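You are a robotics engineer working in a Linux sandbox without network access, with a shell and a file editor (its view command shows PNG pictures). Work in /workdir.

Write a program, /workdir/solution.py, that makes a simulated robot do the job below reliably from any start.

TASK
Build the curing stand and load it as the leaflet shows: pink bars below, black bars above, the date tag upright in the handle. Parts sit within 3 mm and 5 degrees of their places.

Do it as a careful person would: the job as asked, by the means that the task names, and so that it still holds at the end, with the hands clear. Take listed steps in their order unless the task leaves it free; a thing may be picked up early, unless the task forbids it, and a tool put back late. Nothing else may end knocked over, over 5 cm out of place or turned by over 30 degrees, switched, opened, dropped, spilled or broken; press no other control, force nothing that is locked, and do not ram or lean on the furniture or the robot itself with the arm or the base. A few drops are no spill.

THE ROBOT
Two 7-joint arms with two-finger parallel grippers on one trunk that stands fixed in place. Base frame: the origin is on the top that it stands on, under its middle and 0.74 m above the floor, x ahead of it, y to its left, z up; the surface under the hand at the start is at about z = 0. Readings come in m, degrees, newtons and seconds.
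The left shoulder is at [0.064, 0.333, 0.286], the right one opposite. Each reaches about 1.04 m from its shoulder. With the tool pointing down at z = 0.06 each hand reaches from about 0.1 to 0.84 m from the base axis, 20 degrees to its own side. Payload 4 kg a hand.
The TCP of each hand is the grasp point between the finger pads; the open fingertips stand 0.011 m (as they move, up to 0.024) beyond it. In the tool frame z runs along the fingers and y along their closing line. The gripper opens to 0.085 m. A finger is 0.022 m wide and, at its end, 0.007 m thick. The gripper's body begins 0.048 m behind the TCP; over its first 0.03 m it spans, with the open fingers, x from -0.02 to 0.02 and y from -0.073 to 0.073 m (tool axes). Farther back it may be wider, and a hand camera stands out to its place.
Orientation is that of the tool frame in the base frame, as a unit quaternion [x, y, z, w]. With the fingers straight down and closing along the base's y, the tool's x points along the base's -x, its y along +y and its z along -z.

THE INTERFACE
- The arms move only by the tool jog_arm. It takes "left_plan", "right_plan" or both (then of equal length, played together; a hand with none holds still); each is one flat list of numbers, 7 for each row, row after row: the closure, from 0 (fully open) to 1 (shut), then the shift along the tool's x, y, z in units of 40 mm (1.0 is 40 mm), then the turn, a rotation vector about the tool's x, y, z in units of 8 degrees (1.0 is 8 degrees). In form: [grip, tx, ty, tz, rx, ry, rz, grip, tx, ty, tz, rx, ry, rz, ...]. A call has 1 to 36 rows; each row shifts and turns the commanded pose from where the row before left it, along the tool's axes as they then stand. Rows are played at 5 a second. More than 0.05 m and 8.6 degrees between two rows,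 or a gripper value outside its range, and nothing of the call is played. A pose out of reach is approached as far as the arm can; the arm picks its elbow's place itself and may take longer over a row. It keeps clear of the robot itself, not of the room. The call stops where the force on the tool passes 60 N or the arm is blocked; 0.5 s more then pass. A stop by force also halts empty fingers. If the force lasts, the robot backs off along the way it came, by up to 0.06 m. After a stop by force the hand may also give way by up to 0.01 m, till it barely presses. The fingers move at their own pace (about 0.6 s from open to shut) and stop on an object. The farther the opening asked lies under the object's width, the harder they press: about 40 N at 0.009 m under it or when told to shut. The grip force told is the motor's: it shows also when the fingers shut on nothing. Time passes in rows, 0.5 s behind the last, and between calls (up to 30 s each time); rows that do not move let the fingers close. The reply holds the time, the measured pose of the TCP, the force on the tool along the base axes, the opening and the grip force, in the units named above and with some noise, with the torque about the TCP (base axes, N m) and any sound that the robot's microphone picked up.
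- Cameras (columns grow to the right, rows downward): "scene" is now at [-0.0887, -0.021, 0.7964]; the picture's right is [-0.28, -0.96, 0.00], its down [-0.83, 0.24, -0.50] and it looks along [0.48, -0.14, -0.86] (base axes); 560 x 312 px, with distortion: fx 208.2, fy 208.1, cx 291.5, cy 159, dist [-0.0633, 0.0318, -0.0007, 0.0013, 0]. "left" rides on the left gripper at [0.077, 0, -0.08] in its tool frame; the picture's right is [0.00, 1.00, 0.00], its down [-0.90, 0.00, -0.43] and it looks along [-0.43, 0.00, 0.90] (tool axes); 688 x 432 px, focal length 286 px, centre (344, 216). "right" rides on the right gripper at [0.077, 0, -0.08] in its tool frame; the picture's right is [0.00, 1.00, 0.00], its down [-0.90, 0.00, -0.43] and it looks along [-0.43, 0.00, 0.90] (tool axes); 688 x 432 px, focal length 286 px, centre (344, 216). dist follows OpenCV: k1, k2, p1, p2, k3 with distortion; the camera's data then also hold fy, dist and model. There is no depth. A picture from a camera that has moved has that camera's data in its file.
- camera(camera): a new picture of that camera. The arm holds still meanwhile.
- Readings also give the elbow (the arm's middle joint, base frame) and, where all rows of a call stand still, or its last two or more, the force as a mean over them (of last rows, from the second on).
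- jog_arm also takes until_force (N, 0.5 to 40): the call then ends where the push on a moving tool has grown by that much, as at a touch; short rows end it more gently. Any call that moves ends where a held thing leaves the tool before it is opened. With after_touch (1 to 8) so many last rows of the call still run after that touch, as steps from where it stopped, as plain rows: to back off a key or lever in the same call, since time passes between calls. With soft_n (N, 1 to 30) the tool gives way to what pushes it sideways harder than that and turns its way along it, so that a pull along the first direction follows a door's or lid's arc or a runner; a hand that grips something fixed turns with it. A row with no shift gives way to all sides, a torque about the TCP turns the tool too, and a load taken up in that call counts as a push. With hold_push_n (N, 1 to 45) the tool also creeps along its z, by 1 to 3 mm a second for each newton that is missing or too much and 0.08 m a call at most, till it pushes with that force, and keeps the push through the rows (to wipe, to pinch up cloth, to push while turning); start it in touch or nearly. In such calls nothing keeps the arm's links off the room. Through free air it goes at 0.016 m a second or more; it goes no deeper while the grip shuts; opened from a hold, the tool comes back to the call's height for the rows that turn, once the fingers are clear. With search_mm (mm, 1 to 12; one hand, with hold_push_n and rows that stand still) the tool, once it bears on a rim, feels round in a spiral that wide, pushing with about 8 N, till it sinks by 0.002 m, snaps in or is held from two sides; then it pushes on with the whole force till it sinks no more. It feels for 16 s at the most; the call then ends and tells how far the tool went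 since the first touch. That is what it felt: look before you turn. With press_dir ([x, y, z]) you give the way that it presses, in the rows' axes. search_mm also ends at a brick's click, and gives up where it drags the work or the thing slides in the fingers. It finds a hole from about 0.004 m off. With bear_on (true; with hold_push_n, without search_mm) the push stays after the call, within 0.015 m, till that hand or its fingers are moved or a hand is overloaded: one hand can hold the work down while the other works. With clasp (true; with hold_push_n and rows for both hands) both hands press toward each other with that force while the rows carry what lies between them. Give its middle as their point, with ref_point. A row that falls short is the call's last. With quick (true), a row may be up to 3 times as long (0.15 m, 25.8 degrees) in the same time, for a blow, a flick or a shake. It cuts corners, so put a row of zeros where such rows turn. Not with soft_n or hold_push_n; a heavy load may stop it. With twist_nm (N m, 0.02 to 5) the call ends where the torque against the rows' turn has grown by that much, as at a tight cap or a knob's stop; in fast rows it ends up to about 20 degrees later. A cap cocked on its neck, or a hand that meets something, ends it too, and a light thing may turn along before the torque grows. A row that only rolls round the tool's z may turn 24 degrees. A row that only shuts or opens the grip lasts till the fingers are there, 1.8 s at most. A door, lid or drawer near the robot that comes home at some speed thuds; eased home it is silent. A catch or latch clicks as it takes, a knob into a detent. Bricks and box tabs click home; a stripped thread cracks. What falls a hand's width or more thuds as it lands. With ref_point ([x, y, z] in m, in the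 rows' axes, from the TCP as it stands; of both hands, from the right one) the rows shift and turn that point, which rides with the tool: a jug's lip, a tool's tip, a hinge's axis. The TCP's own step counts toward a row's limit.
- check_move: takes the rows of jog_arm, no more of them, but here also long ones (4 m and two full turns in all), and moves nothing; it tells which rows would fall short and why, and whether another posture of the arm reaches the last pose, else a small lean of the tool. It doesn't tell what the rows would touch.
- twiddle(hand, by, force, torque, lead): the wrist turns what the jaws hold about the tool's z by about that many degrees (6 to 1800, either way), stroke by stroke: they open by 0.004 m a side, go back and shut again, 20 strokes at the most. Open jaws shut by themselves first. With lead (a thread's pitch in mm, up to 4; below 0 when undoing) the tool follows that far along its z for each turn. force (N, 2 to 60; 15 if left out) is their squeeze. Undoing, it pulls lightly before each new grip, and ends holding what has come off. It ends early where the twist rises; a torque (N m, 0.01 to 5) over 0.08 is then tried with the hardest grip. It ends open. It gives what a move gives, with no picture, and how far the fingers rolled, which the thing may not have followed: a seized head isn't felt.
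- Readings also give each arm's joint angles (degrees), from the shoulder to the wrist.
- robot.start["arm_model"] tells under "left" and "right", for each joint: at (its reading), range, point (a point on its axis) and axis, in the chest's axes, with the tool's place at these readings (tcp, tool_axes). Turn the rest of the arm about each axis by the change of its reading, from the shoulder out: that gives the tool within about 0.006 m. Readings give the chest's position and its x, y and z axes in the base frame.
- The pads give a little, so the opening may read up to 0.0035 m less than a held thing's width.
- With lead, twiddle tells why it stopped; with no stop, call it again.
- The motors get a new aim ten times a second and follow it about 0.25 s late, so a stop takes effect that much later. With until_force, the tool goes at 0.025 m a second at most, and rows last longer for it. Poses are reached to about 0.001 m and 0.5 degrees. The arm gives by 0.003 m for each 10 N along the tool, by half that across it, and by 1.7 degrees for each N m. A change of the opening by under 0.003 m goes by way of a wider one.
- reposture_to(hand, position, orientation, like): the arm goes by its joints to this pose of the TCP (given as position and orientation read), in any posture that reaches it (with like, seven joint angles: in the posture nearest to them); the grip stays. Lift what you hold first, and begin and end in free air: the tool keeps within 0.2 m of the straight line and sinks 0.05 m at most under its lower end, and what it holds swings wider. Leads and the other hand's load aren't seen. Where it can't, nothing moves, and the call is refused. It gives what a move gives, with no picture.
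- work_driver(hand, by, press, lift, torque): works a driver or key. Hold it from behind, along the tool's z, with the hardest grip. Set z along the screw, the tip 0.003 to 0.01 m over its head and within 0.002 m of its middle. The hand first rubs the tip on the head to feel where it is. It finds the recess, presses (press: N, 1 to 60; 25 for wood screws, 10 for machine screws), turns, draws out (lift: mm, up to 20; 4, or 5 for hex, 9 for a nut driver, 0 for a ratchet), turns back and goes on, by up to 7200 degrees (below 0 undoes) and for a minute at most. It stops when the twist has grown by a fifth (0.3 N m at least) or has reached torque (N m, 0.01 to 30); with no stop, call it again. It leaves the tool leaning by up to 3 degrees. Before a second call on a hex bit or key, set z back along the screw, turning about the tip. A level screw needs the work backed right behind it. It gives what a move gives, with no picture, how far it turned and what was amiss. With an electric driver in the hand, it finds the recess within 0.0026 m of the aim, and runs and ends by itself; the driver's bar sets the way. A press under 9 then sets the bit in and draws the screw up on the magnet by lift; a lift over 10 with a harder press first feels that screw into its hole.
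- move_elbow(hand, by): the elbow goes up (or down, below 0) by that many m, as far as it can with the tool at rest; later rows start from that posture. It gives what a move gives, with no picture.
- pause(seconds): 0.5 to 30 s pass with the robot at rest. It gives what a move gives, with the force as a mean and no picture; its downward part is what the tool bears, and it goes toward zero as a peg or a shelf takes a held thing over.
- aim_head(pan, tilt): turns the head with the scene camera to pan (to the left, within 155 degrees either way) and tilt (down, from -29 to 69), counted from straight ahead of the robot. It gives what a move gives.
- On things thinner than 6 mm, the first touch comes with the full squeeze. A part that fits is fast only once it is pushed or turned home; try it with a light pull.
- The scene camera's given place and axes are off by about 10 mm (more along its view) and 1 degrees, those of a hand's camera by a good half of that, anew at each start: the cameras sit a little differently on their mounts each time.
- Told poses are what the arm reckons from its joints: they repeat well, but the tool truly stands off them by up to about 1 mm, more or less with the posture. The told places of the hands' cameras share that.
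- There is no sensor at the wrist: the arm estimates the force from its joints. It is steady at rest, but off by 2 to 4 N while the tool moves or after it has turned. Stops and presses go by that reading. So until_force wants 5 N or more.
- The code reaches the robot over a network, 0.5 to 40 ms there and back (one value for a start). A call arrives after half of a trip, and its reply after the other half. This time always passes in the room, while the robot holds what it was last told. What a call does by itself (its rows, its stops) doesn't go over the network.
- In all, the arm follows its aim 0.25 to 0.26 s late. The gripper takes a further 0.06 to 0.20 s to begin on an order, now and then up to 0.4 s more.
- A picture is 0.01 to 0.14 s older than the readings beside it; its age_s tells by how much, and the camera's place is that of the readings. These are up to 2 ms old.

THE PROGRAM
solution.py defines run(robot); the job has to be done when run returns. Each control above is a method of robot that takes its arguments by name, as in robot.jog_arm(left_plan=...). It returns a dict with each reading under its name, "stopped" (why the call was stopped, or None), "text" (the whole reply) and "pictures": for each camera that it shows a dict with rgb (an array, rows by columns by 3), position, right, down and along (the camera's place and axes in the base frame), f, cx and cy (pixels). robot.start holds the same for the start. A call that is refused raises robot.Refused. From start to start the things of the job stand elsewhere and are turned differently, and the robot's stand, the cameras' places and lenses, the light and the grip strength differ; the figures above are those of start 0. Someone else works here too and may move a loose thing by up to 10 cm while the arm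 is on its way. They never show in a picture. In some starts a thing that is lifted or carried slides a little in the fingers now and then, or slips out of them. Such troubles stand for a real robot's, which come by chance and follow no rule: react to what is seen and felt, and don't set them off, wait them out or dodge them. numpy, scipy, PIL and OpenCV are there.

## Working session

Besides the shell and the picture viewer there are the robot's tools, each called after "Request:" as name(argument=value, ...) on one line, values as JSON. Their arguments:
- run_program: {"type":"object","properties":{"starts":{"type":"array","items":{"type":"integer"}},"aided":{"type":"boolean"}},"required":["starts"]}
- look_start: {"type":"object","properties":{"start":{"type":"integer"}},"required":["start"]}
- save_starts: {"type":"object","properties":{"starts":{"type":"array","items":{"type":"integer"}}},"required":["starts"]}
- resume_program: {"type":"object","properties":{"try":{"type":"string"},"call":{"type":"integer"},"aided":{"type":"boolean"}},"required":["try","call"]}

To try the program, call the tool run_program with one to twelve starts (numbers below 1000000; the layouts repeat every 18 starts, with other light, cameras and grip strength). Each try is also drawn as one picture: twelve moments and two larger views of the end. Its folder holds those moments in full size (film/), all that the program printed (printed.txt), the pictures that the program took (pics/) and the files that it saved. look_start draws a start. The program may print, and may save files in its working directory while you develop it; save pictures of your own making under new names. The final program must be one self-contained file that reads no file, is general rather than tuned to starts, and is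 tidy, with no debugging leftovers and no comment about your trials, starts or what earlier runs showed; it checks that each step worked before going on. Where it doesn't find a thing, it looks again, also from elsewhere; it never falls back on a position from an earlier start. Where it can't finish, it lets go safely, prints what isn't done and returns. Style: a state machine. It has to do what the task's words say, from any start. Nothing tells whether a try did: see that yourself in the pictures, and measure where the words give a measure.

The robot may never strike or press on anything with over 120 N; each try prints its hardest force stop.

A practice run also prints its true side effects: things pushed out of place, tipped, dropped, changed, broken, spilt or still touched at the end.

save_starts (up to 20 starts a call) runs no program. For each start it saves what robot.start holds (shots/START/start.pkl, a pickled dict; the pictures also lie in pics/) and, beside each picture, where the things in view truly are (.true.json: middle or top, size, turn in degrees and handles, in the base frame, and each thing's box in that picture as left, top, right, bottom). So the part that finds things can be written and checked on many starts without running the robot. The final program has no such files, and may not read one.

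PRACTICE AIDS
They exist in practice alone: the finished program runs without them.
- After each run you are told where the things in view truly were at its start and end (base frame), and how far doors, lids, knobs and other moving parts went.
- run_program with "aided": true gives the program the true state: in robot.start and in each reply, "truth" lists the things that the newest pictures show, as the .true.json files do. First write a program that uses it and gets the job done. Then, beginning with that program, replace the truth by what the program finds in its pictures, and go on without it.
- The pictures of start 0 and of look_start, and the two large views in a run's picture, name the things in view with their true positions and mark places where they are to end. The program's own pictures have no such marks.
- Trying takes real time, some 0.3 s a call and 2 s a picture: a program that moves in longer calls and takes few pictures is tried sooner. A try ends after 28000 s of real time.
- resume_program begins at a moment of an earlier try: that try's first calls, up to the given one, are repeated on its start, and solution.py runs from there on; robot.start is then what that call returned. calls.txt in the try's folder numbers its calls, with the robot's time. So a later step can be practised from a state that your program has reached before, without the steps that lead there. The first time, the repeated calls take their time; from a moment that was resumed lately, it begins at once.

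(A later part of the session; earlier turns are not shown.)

View /workdir/pics/m.png

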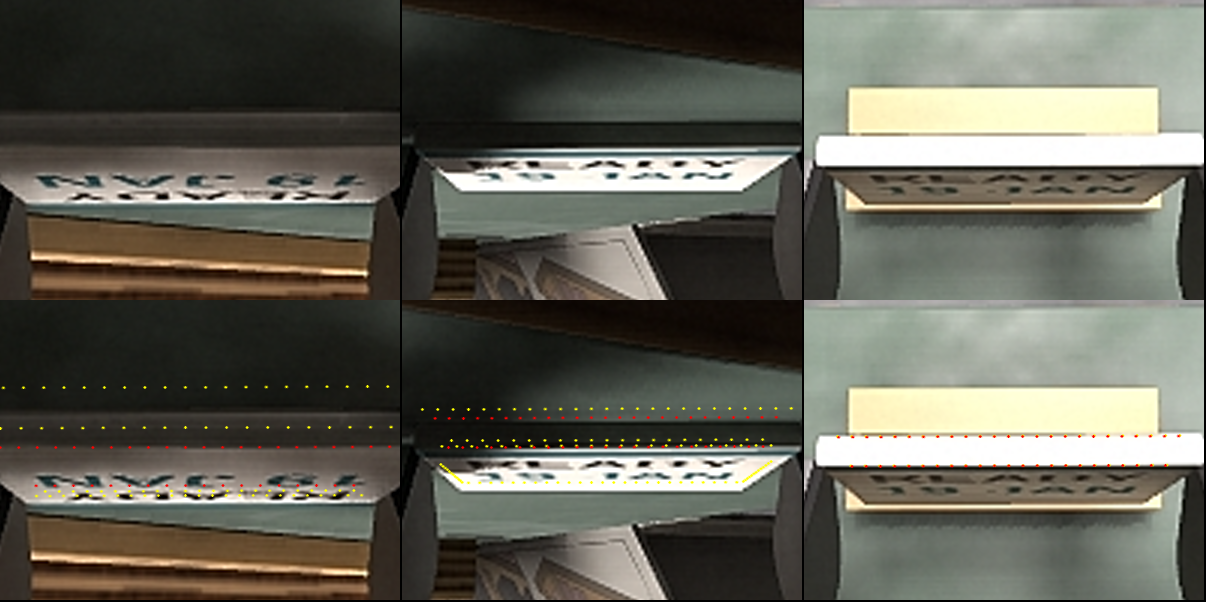

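```bash
cd /workdir && wc -l src/*.py && cat src/01_head.py src/02_hand.py src/03_view.py src/04_fit.py
```

```text
   145 src/01_head.py
    59 src/02_hand.py
   159 src/03_view.py
   207 src/04_fit.py
   551 src/05_parts.py
   294 src/06_arm.py
   245 src/07_plan.py
   490 src/08_job.py
  2150 total
"""Build the soap curing stand and load it in the order of the leaflet.

Pink bars go into the lower deck, then the four posts, the upper deck, the black bars and
last the date tag.  Parts are found and measured by fitting their edges to the pictures.
Lengths are in metres, angles in radians, poses are 4 x 4 matrices in the base frame.
"""
from collections import Counter
from dataclasses import dataclass, field, replace
from enum import Enum, auto
from functools import cached_property, lru_cache
from itertools import product

import cv2
import numpy as np
from numpy.linalg import inv, norm
from scipy.optimize import least_squares
from scipy.spatial.transform import Rotation

DEG = np.pi / 180
UP = np.array([0.0, 0.0, 1.0])

# The kit.  A deck's frame lies in the middle of its top face, with x across and y along it.
DECK_HALF = (0.058, 0.150)
LOWER_TOP, LOWER_THICK, UPPER_THICK = 0.033, 0.024, 0.012
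POCKET_HALF, POCKET_DEPTH = (0.0387, 0.0151), 0.006
POCKETS = (-0.095, -0.045, 0.045, 0.095)
HOLE_RADIUS = 0.005
HOLES = tuple(product((0.043, -0.043), (0.135, -0.135)))
HANDLE_HALF, HANDLE_TOP = (0.0305, 0.007), 0.040
SLOT_HALF, SLOT_DEPTH = (0.0262, 0.0028), 0.012
BAR_HALF = np.array([0.0375, 0.014, 0.0415])
WAVE_LENGTH, WAVE_HEIGHT = 0.025, 0.0047
POST_RADIUS, POST_BODY, PEG_RADIUS, PEG_LENGTH = 0.009, 0.100, 0.0048, 0.016
TAG_HALF, STRIPE_FOOT = np.array([0.025, 0.002, 0.0225]), 0.018
# Rounded edges make these parts look a little smaller than they are.
BAR_ROUNDING, TAG_ROUNDING = (0.0003, 0.0002, 0.0001), (0.0004, 0.0, 0.0)

# The board and what is around it, in the site frame: on the table, under the lower deck.
BOARD_MIDDLE, BOARD_HALF, BOARD_TOP = (-0.075, 0.0), (0.150, 0.425), 0.009
POST_RACKS, POST_RACK_HALF, RACK_TOP = ((-0.120, 0.2475), (-0.120, -0.2475)), (0.020, 0.055), 0.027
POST_PITCH = 0.065
TAG_RACK, TAG_RACK_HALF, TAG_RACK_FLOOR = (-0.192, -0.247), (0.012, 0.031), 0.013
TAG_RACK_TOP = 0.027
CRADLE_HALVES, CRADLE_TOP = ((0.040, 0.162), (0.070, 0.105)), 0.021
TABLE_X, TABLE_Y = (-0.48, 0.29), (-0.60, 0.60)
LEAFLET_FOOT, LEAFLET_LEAN, LEAFLET_HALF_WIDTH, LEAFLET_TOP = 0.094, 0.132, 0.211, 0.265
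ROBOT_COLUMNS = (((0.0, 0.0), (0.05, 0.05), 0, 0.14), ((-0.08, 0.0), (0.06, 0.06), 0, 1.0),
                 ((0.06, 0.33), (0.05, 0.05), 0, 0.36), ((0.06, -0.33), (0.05, 0.05), 0, 0.36))


class Setback(Exception):
    """A step did not work out; the state machine looks again and retries."""


# ------------------------------------------------------------------------------- geometry

def make_pose(axes=np.eye(3), origin=(0, 0, 0)):
    pose = np.eye(4)
    pose[:3, :3], pose[:3, 3] = axes, origin
    return pose


def shift(x=0.0, y=0.0, z=0.0):
    return make_pose(origin=(x, y, z))


def turn(x=0.0, y=0.0, z=0.0):
    """The pose that turns by a rotation vector."""
    return make_pose(cv2.Rodrigues(np.array([x, y, z], float))[0])


def nudge(pose, step, axes=np.eye(3)):
    """Shift and turn a pose about its own origin; the six numbers count along `axes`."""
    return make_pose(turn(*(axes @ step[3:]))[:3, :3] @ pose[:3, :3], pose[:3, 3] + axes @ step[:3])


def step_between(start, end):
    """The shift and rotation vector, along the base axes, that lead from one pose to another."""
    rotation = Rotation.from_matrix(end[:3, :3] @ start[:3, :3].T).as_rotvec()
    return np.r_[end[:3, 3] - start[:3, 3], rotation]


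def gap(first, second):
    """Distance and angle between two poses."""
    step = step_between(first, second)
    return norm(step[:3]), norm(step[3:])


def place(pose, points):
    """Points carried by a pose, or by each of a stack of poses."""
    return points @ np.swapaxes(pose[..., :3, :3], -1, -2) + pose[..., None, :3, 3]


def unit(vectors):
    return vectors / np.maximum(norm(vectors, axis=-1, keepdims=True), 1e-12)


def wrap(angle):
    return (angle + np.pi) % (2 * np.pi) - np.pi


def heading(pose):
    """The direction of a pose's x axis, seen from above."""
    return np.arctan2(pose[1, 0], pose[0, 0])


def grid(*axes):
    return np.stack(np.meshgrid(*axes, indexing="ij"), -1).reshape(-1, len(axes))


def span(low, high, step):
    return np.linspace(low, high, int(np.ceil((high - low) / step - 1e-9)) + 1)


def box(low, high):
    """The eight corners of a box."""
    return grid(*zip(low, high))


def slab(middle, half, bottom, top):
    return box((middle[0] - half[0], middle[1] - half[1], bottom),
               (middle[0] + half[0], middle[1] + half[1], top))


def skin(corners, step):
    """Points all over the faces of a solid with eight corners, ordered as `box` gives them."""
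    cube = corners.reshape(2, 2, 2, 3)
    counts = [int(np.ceil(norm(np.diff(cube, axis=k), axis=-1).max() / step)) + 1 for k in range(3)]
    shares = grid(*[np.linspace(0, 1, count) for count in counts])
    shares = shares[((shares == 0) | (shares == 1)).any(1)]
    weights = np.stack([1 - shares, shares], -1)
    return np.einsum("ni,nj,nk,ijkd->nd", weights[:, 0], weights[:, 1], weights[:, 2], cube)


def carry(pose, solids):
    return list(place(pose, solids.reshape(-1, 3)).reshape(-1, 8, 3))


def overlap(points, solids):
    """The share of the points that lie inside one of the boxes."""
    corners = np.array(solids)
    local = (points - corners[:, :1]) @ inv(corners[:, (4, 2, 1)] - corners[:, :1])
    return (np.abs(local - 0.5) < 0.5).all(-1).any(0).mean()


# ------------------------------------------------------------------------------- the hand

FULL_OPENING = 0.085
TOOL_DOWN = turn(x=np.pi)
CAMERA_TILT = 25.5 * DEG
CAMERA_MOUNT = shift(0.077, 0, -0.08) @ turn(y=-CAMERA_TILT) @ turn(z=np.pi / 2)


def tip_reach(opening):
    """How far the fingertips stand beyond the TCP; they swing forward as they close."""
    return np.sqrt(0.0575 ** 2 - (opening / 2 - 0.0057) ** 2) - 0.033


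def finger_solids(opening):
    """Pads, knuckles and links of both fingers in the tool frame, eight corners each."""
    tip, inner = tip_reach(opening), opening / 2
    sections = (
        (0.011, (inner, inner + 0.007, tip), (inner, inner + 0.007, tip - 0.006)),
        (0.011, (inner, inner + 0.012, tip - 0.006), (inner, inner + 0.013, tip - 0.038)),
        (0.014, (inner, inner + 0.014, tip - 0.038), (inner, inner + 0.031, tip - 0.047)),
        (0.014, (inner, inner + 0.031, tip - 0.047), (0.008, 0.069, -0.078)),
        (0.020, (inner, inner + 0.014, tip - 0.043), (0.007, 0.022, -0.082)),
    )
    return [np.array([(x, side * ends[k], ends[2]) for x in (-half, half) for k in (0, 1)
                      for ends in (near, far)])
            for side in (1, -1) for half, near, far in sections]


@lru_cache(maxsize=None)
def hand_points(opening):
    """Points on the fingers, the body, the camera and the wrist, in the tool frame."""
    points = [skin(solid, 0.006 if k % 5 < 3 else 0.011) for k, solid in enumerate(finger_solids(opening))]
    body = (((-0.020, -0.070, -0.096), (0.020, 0.070, -0.078)), ((-0.020, -0.024, -0.080), (0.020, 0.024, -0.049)),
            ((-0.058, -0.024, -0.122), (-0.030, 0.024, -0.081)), ((0.058, -0.020, -0.118), (0.098, 0.020, -0.080)),
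            ((0.030, -0.050, -0.170), (0.088, 0.050, -0.124)))
    points += [skin(box(*ends), 0.013) for ends in body]
    angle, depth = grid(span(0, 2 * np.pi, 0.3), span(0.095, 0.35, 0.015)).T
    radius = np.interp(depth, (0.13, 0.16, 0.25, 0.28), (0.04, 0.047, 0.047, 0.07))
    points.append(np.c_[radius * np.cos(angle), radius * np.sin(angle), -depth])
    return np.vstack(points)


def empty_hand():
    """Points on a hand that may open and shut on its way."""
    shut = hand_points(0.012)
    return np.vstack([hand_points(FULL_OPENING), shut[shut[:, 2] > -0.02]])


def full_hand(shape, width, held):
    """Points on a hand and on the part that it holds at a pose in the tool frame."""
    return np.vstack([hand_points(width), place(held, shape.points)])


def hand_in_place(tools, opening):
    """The hand's points for tool poses; all but the pads are lowered a little, for safety."""
    points = hand_points(opening)
    return place(tools, points) - 0.004 * (points[:, 2:] < -0.02) * UP


# ------------------------------------------------------------------------------- pictures

def camera_pose(picture):
    axes = np.c_[picture["right"], picture["down"], picture["along"]]
    return make_pose(Rotation.from_matrix(axes).as_matrix(), picture["position"])


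def slope_products(image):
    """The squared slopes along an image's first and second index, and their product, over all colours."""
    first, second = (cv2.Sobel(image, -1, k, 1 - k, scale=0.125) for k in (0, 1))
    return [np.einsum("ijc,ijc->ij", a, b) for a, b in ((first, first), (second, second), (first, second))]


class View:
    """One picture, the pose of its camera and the pixels that the fingers leave free."""

    def __init__(self, picture, pose, tool=None, opening=FULL_OPENING):
        self.picture, self.pose, self.tool, self.opening = picture, pose, tool, opening
        self.focal = np.array([picture["f"], picture.get("fy", picture["f"])])
        self.centre = np.array([picture["cx"], picture["cy"]])
        self.distortion = picture.get("dist")
        self.image = cv2.GaussianBlur(np.asarray(picture["rgb"], np.float32), (0, 0), 0.7)
        self.free = np.zeros(self.image.shape[:2], np.uint8)
        self.free[3:-3, 3:-3] = 1
        if tool is not None:
            for solid in finger_solids(opening):
                self.paint(self.free, place(tool, solid), 0, grow=4)
        self.maps = {}

    def remounted(self, mount):
        return View(self.picture, self.tool @ mount, self.tool, self.opening)

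    def project(self, points):
        """Pixels of points in the base frame; those not in front fall outside the picture."""
        local = (points - self.pose[:3, 3]) @ self.pose[:3, :3]
        flat = np.clip(local[..., :2] / np.maximum(local[..., 2:], 1e-4), -4, 4)
        if self.distortion is not None:
            k1, k2, p1, p2, k3 = self.distortion
            x, y = flat[..., 0], flat[..., 1]
            r2 = x * x + y * y
            radial = 1 + r2 * (k1 + r2 * (k2 + r2 * k3))
            flat = np.stack([x * radial + 2 * p1 * x * y + p2 * (r2 + 2 * x * x),
                             y * radial + 2 * p2 * x * y + p1 * (r2 + 2 * y * y)], -1)
        return flat * self.focal + self.centre

    def paint(self, canvas, corners, value, grow=0):
        """Fill the outline of a convex solid, grown by some pixels."""
        hull = cv2.convexHull(np.round(self.project(corners)).astype(np.int32))
        cv2.fillConvexPoly(canvas, hull, value)
        if grow:
            cv2.polylines(canvas, [hull], True, value, 2 * grow)

    @staticmethod
    def indices(canvas, pixels):
        """Rows and columns of the nearest pixels; beyond the picture, those of its rim."""
        return (np.clip(pixels[..., 1] + 0.5, 0, canvas.shape[0] - 1).astype(np.intp),
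                np.clip(pixels[..., 0] + 0.5, 0, canvas.shape[1] - 1).astype(np.intp))

    @staticmethod
    def read(canvas, pixels):
        return canvas[View.indices(canvas, pixels)]

    def profiles(self, pixels, normals, radius, falling):
        """From 0 to 1, how much of an edge there is at each half pixel along the normals."""
        if "slopes" not in self.maps:
            self.maps["slopes"] = [cv2.Sobel(self.image, -1, dx, 1 - dx, scale=0.125) for dx in (1, 0)]
        spots = (pixels[:, None] + np.arange(-2 * radius, 2 * radius + 1)[:, None] / 2 * normals[:, None]).astype(np.float32)
        dx, dy = (cv2.remap(slope, spots, None, cv2.INTER_CUBIC) for slope in self.maps["slopes"])
        nx, ny = normals.T.astype(np.float32)[..., None, None]
        across, along = dx * nx + dy * ny, dy * nx - dx * ny
        power = np.einsum("nsc,nsc->ns", across, across)
        size = power / np.sqrt(power + np.einsum("nsc,nsc->ns", along, along) + 1e-6)
        if falling:
            size *= across[..., 0] < 0
        size = np.maximum(size - 0.8 * cv2.blur(size, (15, 1), borderType=cv2.BORDER_REPLICATE), 0)
        level = cv2.blur(cv2.remap(self.image[..., 1], spots, None, cv2.INTER_NEAREST), (4 * radius + 1, 1)).mean(1, keepdims=True)
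        return size / (size + 0.5 + 0.02 * level)

    def colours(self):
        """Log red/green, log green/blue and log brightness, with the colour cast taken out."""
        if "colours" not in self.maps:
            logs = np.log(cv2.GaussianBlur(self.image, (0, 0), 0.8) + 6)
            chroma = logs[..., :2] - logs[..., 1:]
            lit = (logs[..., 1] > 3.8) & (logs.max(-1) < 5.5)
            samples = chroma[lit & (self.free > 0)][::7]
            grey = np.zeros(2)
            for width in (0.3, 0.15, 0.08):
                weights = np.exp(-0.5 * ((samples - grey) ** 2).sum(1) / width ** 2) + 1e-9
                weights *= 1 + 3 * (samples[:, 0] > 0.3 * samples[:, 1] - 0.04)
                grey = weights @ samples / weights.sum()
            self.maps["colours"] = np.dstack([chroma - grey, logs.mean(-1)]).astype(np.float32)
        return self.maps["colours"]

    def likeness(self, colour):
        """From 0 to 1, how well each pixel shows a colour; in a glare pink looks white, and black any grey."""
        if colour not in self.maps:
            red, yellow, light = np.moveaxis(self.colours(), -1, 0)
            if colour == "rosy":
                level = np.minimum((red - 0.08) / 0.1, (0.55 * red - yellow) / 0.08)
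            elif colour == "pink":
                level = np.maximum(self.likeness("rosy"), 0.45 * np.clip(np.minimum((light - 5.3) / 0.1, (0.1 - yellow) / 0.05), 0, 1))
            elif colour == "wood":
                level = np.minimum((yellow - 0.12) / 0.12, (yellow - 0.55 * red) / 0.08)
            elif colour == "pale":
                level = np.maximum(self.likeness("wood"), np.minimum((light - 5.1) / 0.2, (0.12 - red) / 0.06))
            elif colour == "green":
                level = (-red - 0.04) / 0.08
            else:
                darkness = np.median(light) - light
                level = np.maximum(1 - self.likeness("wood") - self.likeness("green"), (darkness - 0.4) / 0.5)
                level = (np.minimum(level, 1) - self.likeness("rosy")) * np.clip(0.45 + 0.7 * darkness, 0.45, 1)
            self.maps[colour] = np.clip(level, 0, 1).astype(np.float32)
        return self.maps[colour]

    def edge_plan(self, points):
        """For a level grid of points: the edges' direction as a doubled angle, and a weight."""
        pixels = self.project(points).astype(np.float32)
        weight = cv2.erode(self.read(self.free, pixels), np.ones((3, 3))).astype(np.float32)
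        xx, yy, xy = slope_products(np.log(cv2.remap(self.image, pixels, None, cv2.INTER_LINEAR) + 20))
        scale = weight / (xx + yy + 0.05 ** 2)
        return np.dstack([(xx - yy) * scale, 2 * xy * scale, weight])

    def colour_plan(self, points, colour):
        """For a grid of points: how well each shows a colour, and a weight."""
        pixels = self.project(points)
        weight = self.read(self.free, pixels).astype(np.float32)
        return np.dstack([self.read(self.likeness(colour), pixels) * weight, weight])


def find_site(view):
    """The rough site frame from an overview: wooden deck and racks on the green board."""
    cell = 0.005
    xs, ys = span(-0.2, 1.0, cell), span(-0.9, 0.9, cell)
    pixels = view.project(np.c_[grid(xs, ys), np.full(len(xs) * len(ys), 0.02)])
    wood, green = ((view.read(view.likeness(colour), pixels) * view.read(view.free, pixels)).reshape(len(xs), -1)
                   for colour in ("wood", "green"))
    offsets = span(-0.5, 0.5, cell)
    best = (-np.inf, None)
    for yaw in span(-60 * DEG, 60 * DEG, 2 * DEG):
        local = grid(offsets, offsets) @ turn(z=yaw)[:2, :2]

        def patch(middle, half, grow=0.0):
            inside = (np.abs(local - middle) <= np.add(half, grow)).all(1)
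            return inside.reshape(len(offsets), -1).astype(np.float32)

        def contrast(middle, half, rim):
            inside, around = patch(middle, half), patch(middle, half, rim) - patch(middle, half)
            return inside / inside.sum() - around / around.sum()

        wooden = contrast((0, 0), DECK_HALF, 0.02) + sum(0.3 * contrast(rack, POST_RACK_HALF, 0.015)
                                                         for rack in POST_RACKS)
        score = (cv2.filter2D(wood, -1, wooden, borderType=cv2.BORDER_CONSTANT)
                 + cv2.filter2D(green, -1, contrast(BOARD_MIDDLE, BOARD_HALF, 0.04), borderType=cv2.BORDER_CONSTANT))
        row, column = np.unravel_index(score.argmax(), score.shape)
        if score[row, column] > best[0]:
            best = (score[row, column], shift(xs[row], ys[column]) @ turn(z=yaw))
    return best


# ------------------------------------------------------------------------------- outlines
# An outline has one row for each edge point: the point and the normals of the two faces there.

def edge(start, end, first, second, step=0.005):
    count = max(2, round(norm(np.subtract(end, start)) / step))
    points = start + (np.arange(count)[:, None] + 0.5) / count * np.subtract(end, start)
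    return np.stack(np.broadcast_arrays(points, np.array(first, float), np.array(second, float)), 1)


def rectangle(middle, half, height, face=1, walls=1, step=0.005):
    """The edges round a level face that looks up or down; the walls look outward or inward."""
    edges = []
    for axis, side in product((0, 1), (1, -1)):
        out, along = side * np.eye(3)[axis], np.eye(3)[1 - axis]
        centre = np.r_[middle, height] + half[axis] * out
        edges.append(edge(centre - half[1 - axis] * along, centre + half[1 - axis] * along,
                          face * UP, walls * out, step))
    return np.vstack(edges)


def circle(middle, radius, height, face=1, walls=1, count=14):
    angles = np.arange(count) * 2 * np.pi / count
    out = np.c_[np.cos(angles), np.sin(angles), 0 * angles]
    return np.stack(np.broadcast_arrays(np.r_[middle, height] + radius * out, face * UP, walls * out), 1)


def uprights(half, bottom, top, step=0.005):
    """The four upright edges of a box."""
    return np.vstack([edge((x * half[0], y * half[1], bottom), (x * half[0], y * half[1], top),
                           (x, 0, 0), (0, y, 0), step) for x, y in product((1, -1), repeat=2)])


def rounded(edges, half, rounding):
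    outline = np.vstack(edges)
    outline[:, 0] *= 1 - rounding / half
    return outline


def bar_outline():
    x = span(-BAR_HALF[0] + 0.002, BAR_HALF[0] - 0.002, 0.003)
    phase = 2 * np.pi * x / WAVE_LENGTH
    z = BAR_HALF[2] - WAVE_HEIGHT * (1 - np.cos(phase)) / 2
    tops = unit(np.c_[np.pi * WAVE_HEIGHT / WAVE_LENGTH * np.sin(phase), 0 * x, 1 + 0 * x])
    trough = BAR_HALF[2] - WAVE_HEIGHT
    edges = [rectangle((0, 0), BAR_HALF, -BAR_HALF[2], face=-1, step=0.004), uprights(BAR_HALF, -BAR_HALF[2], trough)]
    for side in (1, -1):
        edges.append(np.stack(np.broadcast_arrays(np.c_[x, side * BAR_HALF[1] + 0 * x, z], tops, (0, side, 0)), 1))
        edges.append(edge((side * BAR_HALF[0], -BAR_HALF[1], trough), (side * BAR_HALF[0], BAR_HALF[1], trough),
                          UP, (side, 0, 0), 0.004))
    return rounded(edges, BAR_HALF, BAR_ROUNDING)


def tag_outline():
    """The tag's edges, and the foot of the stripe that is printed along the top of both faces."""
    edges = [rectangle((0, 0), TAG_HALF, face * TAG_HALF[2], face, step=0.002) for face in (1, -1)]
    edges += [edge((-TAG_HALF[0], side * TAG_HALF[1], STRIPE_FOOT), (TAG_HALF[0], side * TAG_HALF[1], STRIPE_FOOT),
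                   (0, side, 0), (0, side, 0.01), 0.002) for side in (1, -1)]
    return rounded([*edges, uprights(TAG_HALF, -TAG_HALF[2], TAG_HALF[2], 0.002)], TAG_HALF, TAG_ROUNDING)


def post_outline(eye, up):
    """The rims and flanks that a post shows to a camera at `eye`; shade makes a lying one look thinner."""
    toward, shade = unit(eye * (1, 1, 0)), 0.0007 * norm(up[:2])
    shoulder, tip = POST_BODY / 2, POST_BODY / 2 + PEG_LENGTH
    edges = [circle((0, 0), POST_RADIUS - shade, face * shoulder, face, count=32) for face in (1, -1)]
    edges += [circle((0, 0), PEG_RADIUS - 0.0012, face * tip, face, count=10) for face in (1, -1)]
    for side, (radius, low, high, step) in product((1, -1), ((POST_RADIUS - shade, -shoulder, shoulder, 0.004),
                                                             (PEG_RADIUS - shade, shoulder, tip - 0.002, 0.002),
                                                             (PEG_RADIUS - shade, 0.002 - tip, -shoulder, 0.002))):
        out = turn(z=side * np.arccos(min(0.9, radius / norm(eye[:2]))))[:3, :3] @ toward
        edges.append(edge(radius * out + low * UP, radius * out + high * UP, toward, out, step))
    outline = np.vstack(edges)
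    rays = outline[:, :1] + np.linspace(0.002, 0.04, 12)[:, None] * unit(eye - outline[:, :1])
    radii = np.select([np.abs(rays[..., 2]) < shoulder, np.abs(rays[..., 2]) < tip], [POST_RADIUS, PEG_RADIUS])
    return outline[(norm(rays[..., :2], axis=-1) > radii - shade - 0.0002).all(1)]


def deck_outline(upper):
    rim = rectangle((0, 0), DECK_HALF, 0)
    edges = [circle(hole, HOLE_RADIUS, 0, walls=-1) for hole in HOLES]
    edges += [rectangle((0, y), POCKET_HALF, 0, walls=-1) for y in POCKETS]
    if upper:
        return np.vstack([rim, *edges, rectangle((0, 0), HANDLE_HALF, HANDLE_TOP, step=0.003),
                          rectangle((0, 0), SLOT_HALF, HANDLE_TOP, walls=-1, step=0.003)])
    beside_cradle = (np.abs(rim[:, 0, :2]) < np.min(CRADLE_HALVES, 0)).any(1)
    return np.vstack([rim[~beside_cradle], *edges])


def leaflet_outline():
    """The rim of the leaflet's front; its frame lies in the middle of its foot."""
    top, side = np.array([LEAFLET_LEAN, 0, LEAFLET_TOP]), np.array([0, LEAFLET_HALF_WIDTH, 0])
    front = unit(np.cross(top, side))
    return np.vstack([edge(-side, side, front, -unit(top), 0.02), edge(top - side, top + side, front, unit(top), 0.02),
                      edge(side, top + side, front, unit(side)), edge(-side, top - side, front, -unit(side))])


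# ------------------------------------------------------------------------------- fitting

def hidden(eye, points, solids):
    """Which points lie behind one of the boxes, as seen from `eye`."""
    if not len(solids):
        return np.zeros(len(points), bool)
    corners = np.array(solids)
    to_cube = inv(corners[:, (4, 2, 1)] - corners[:, :1])
    start = (eye - corners[:, :1]) @ to_cube
    ray = (points - eye) @ to_cube + 1e-12
    near, far = -start / ray, (1 - start) / ray
    enter, leave = np.minimum(near, far).max(-1), np.maximum(near, far).min(-1)
    return ((enter < leave) & (leave > 0) & (enter < 1 - 0.002 / norm(points - eye, axis=1))).any(0)


def trace(shape, pose, axes, view, solids):
    """The visible edge points' pixels and normals, and how a step of the pose moves them."""
    eye = view.pose[:3, 3]
    own_eye = (eye - pose[:3, 3]) @ pose[:3, :3]
    outline = shape.outline(own_eye, pose[2, :3])
    facing = np.einsum("nkd,nd->nk", outline[:, 1:], unit(own_eye - outline[:, 0]))
    outline = outline[(facing[:, 0] if shape.bright_top else facing.max(1)) > 0.08]
    points = place(pose, outline[:, 0])
    pixels = view.project(points)
    seen = view.read(view.free, pixels) > 0
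    seen[seen] = ~hidden(eye, points[seen], [*solids, *place(pose, shape.screens[:, None]).reshape(-1, 8, 3)])
    outline, points, pixels = outline[seen], points[seen], pixels[seen]
    across = np.cross(points - eye, np.cross(outline[:, 1], outline[:, 2]) @ pose[:3, :3].T)
    across *= np.sign((across * (outline[:, 2] @ pose[:3, :3].T)).sum(1) + 1e-15)[:, None]
    flat = across @ view.pose[:3, :2]
    depth = (points - eye) @ view.pose[:3, 2]
    slope = across * (view.focal[0] / (depth * norm(flat, axis=1) + 1e-15))[:, None]
    return pixels, unit(flat), np.c_[slope @ axes, np.cross(points - pose[:3, 3], slope) @ axes]


def survey_edges(shape, pose, axes, views, solids, spread):
    """Edge strength on both sides of every edge point in all views, in half pixels."""
    traces = [(view, *trace(shape, pose, axes, view, solids)) for view in views]
    slopes = np.vstack([slope for *_, slope in traces])
    if len(slopes) < 12:
        return None
    radius = int(np.clip(2.5 * np.percentile(norm(slopes * spread, axis=1), 80) + 4, 4, 60))
    return slopes, np.vstack([view.profiles(pixels, normals, radius, shape.bright_top)
                              for view, pixels, normals, _ in traces if len(pixels)])


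@dataclass
class Fit:
    pose: np.ndarray
    support: float = 0.0
    count: int = 0
    sigma: np.ndarray = field(default_factory=lambda: np.ones(6))


SAMPLES = np.r_[np.zeros((1, 6)), np.random.default_rng(0).normal(size=(500, 6))]


def fit(shape, guess, spread, views, solids=(), axes=np.eye(3), scales=(1, 0.45, 0.2)):
    """The pose near a guess at which the outline lies on edges in the views.

    `spread` is the guess's uncertainty: three shifts and three turns, along `axes`.  The best
    of many sampled steps is taken at ever finer scales; it then competes with the guess itself.
    """
    pose, spread, drift = guess, np.array(spread, float), np.zeros(6)
    for scale in scales:
        edges = survey_edges(shape, pose, axes, views, solids, scale * spread)
        if edges is None:
            break
        slopes, strength = edges
        width, steps = strength.shape[1], SAMPLES * spread * scale
        strength = cv2.GaussianBlur(strength, (0, 1), width / 28)
        offsets = np.clip(2 * steps.astype(np.float32) @ slopes.T.astype(np.float32) + width / 2, 0, width - 1)
        scores = strength.ravel()[offsets.astype(np.int32) + width * np.arange(len(slopes), dtype=np.int32)].mean(1)
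        step = steps[np.argmax(scores * np.exp(-0.008 * (((drift + steps) / spread) ** 2).sum(1)))]
        pose, drift = nudge(pose, step, axes), drift + step
    starts = [(pose, drift), (guess, np.zeros(6))] if drift.any() else [(pose, drift)]
    return best_of(polish(shape, *start, spread, views, solids, axes) for start in starts)


def best_of(fits):
    return max(fits, key=lambda found: found.support)


def polish(shape, pose, drift, spread, views, solids, axes):
    """Least squares on the nearest edges, from a pose that lies `drift` away from the guess."""
    for tolerance in (1.5, 0.9, 0.6, 0.5):
        edges = survey_edges(shape, pose, axes, views, solids, np.zeros(6))
        if edges is None:
            return Fit(pose)
        slopes, strength = edges
        offsets, peaks = nearest_peaks(strength, tolerance)
        step = np.zeros(6)
        for _ in range(4):
            weights = peaks / (1 + ((offsets - slopes @ step) / tolerance) ** 2) ** 2
            normal = (slopes.T * weights) @ slopes + np.diag(4 / spread ** 2)
            step = np.linalg.solve(normal, (slopes.T * weights) @ offsets - 4 * drift / spread ** 2)
        pose, drift = nudge(pose, step, axes), drift + step
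    support = np.mean(peaks * np.exp(-0.5 * ((offsets - slopes @ step) / 0.8) ** 2))
    return Fit(pose, support, len(slopes), 2 * np.sqrt(np.diag(inv(normal))))


def nearest_peaks(strength, tolerance):
    """Offset in pixels and height of each profile's best peak near its middle."""
    offsets = (np.arange(1, strength.shape[1] - 1) - strength.shape[1] // 2) / 2
    left, middle, right = strength[:, :-2], strength[:, 1:-1], strength[:, 2:]
    heights = middle * ((middle >= left) & (middle > right))
    best = np.argmax(heights * np.exp(-0.5 * (offsets / (1.5 * tolerance)) ** 2), 1)
    left, middle, right, heights = (values[np.arange(len(best)), best] for values in (left, middle, right, heights))
    return offsets[best] + np.clip(0.25 * (left - right) / np.minimum(left - 2 * middle + right, -1e-6), -0.25, 0.25), heights
```

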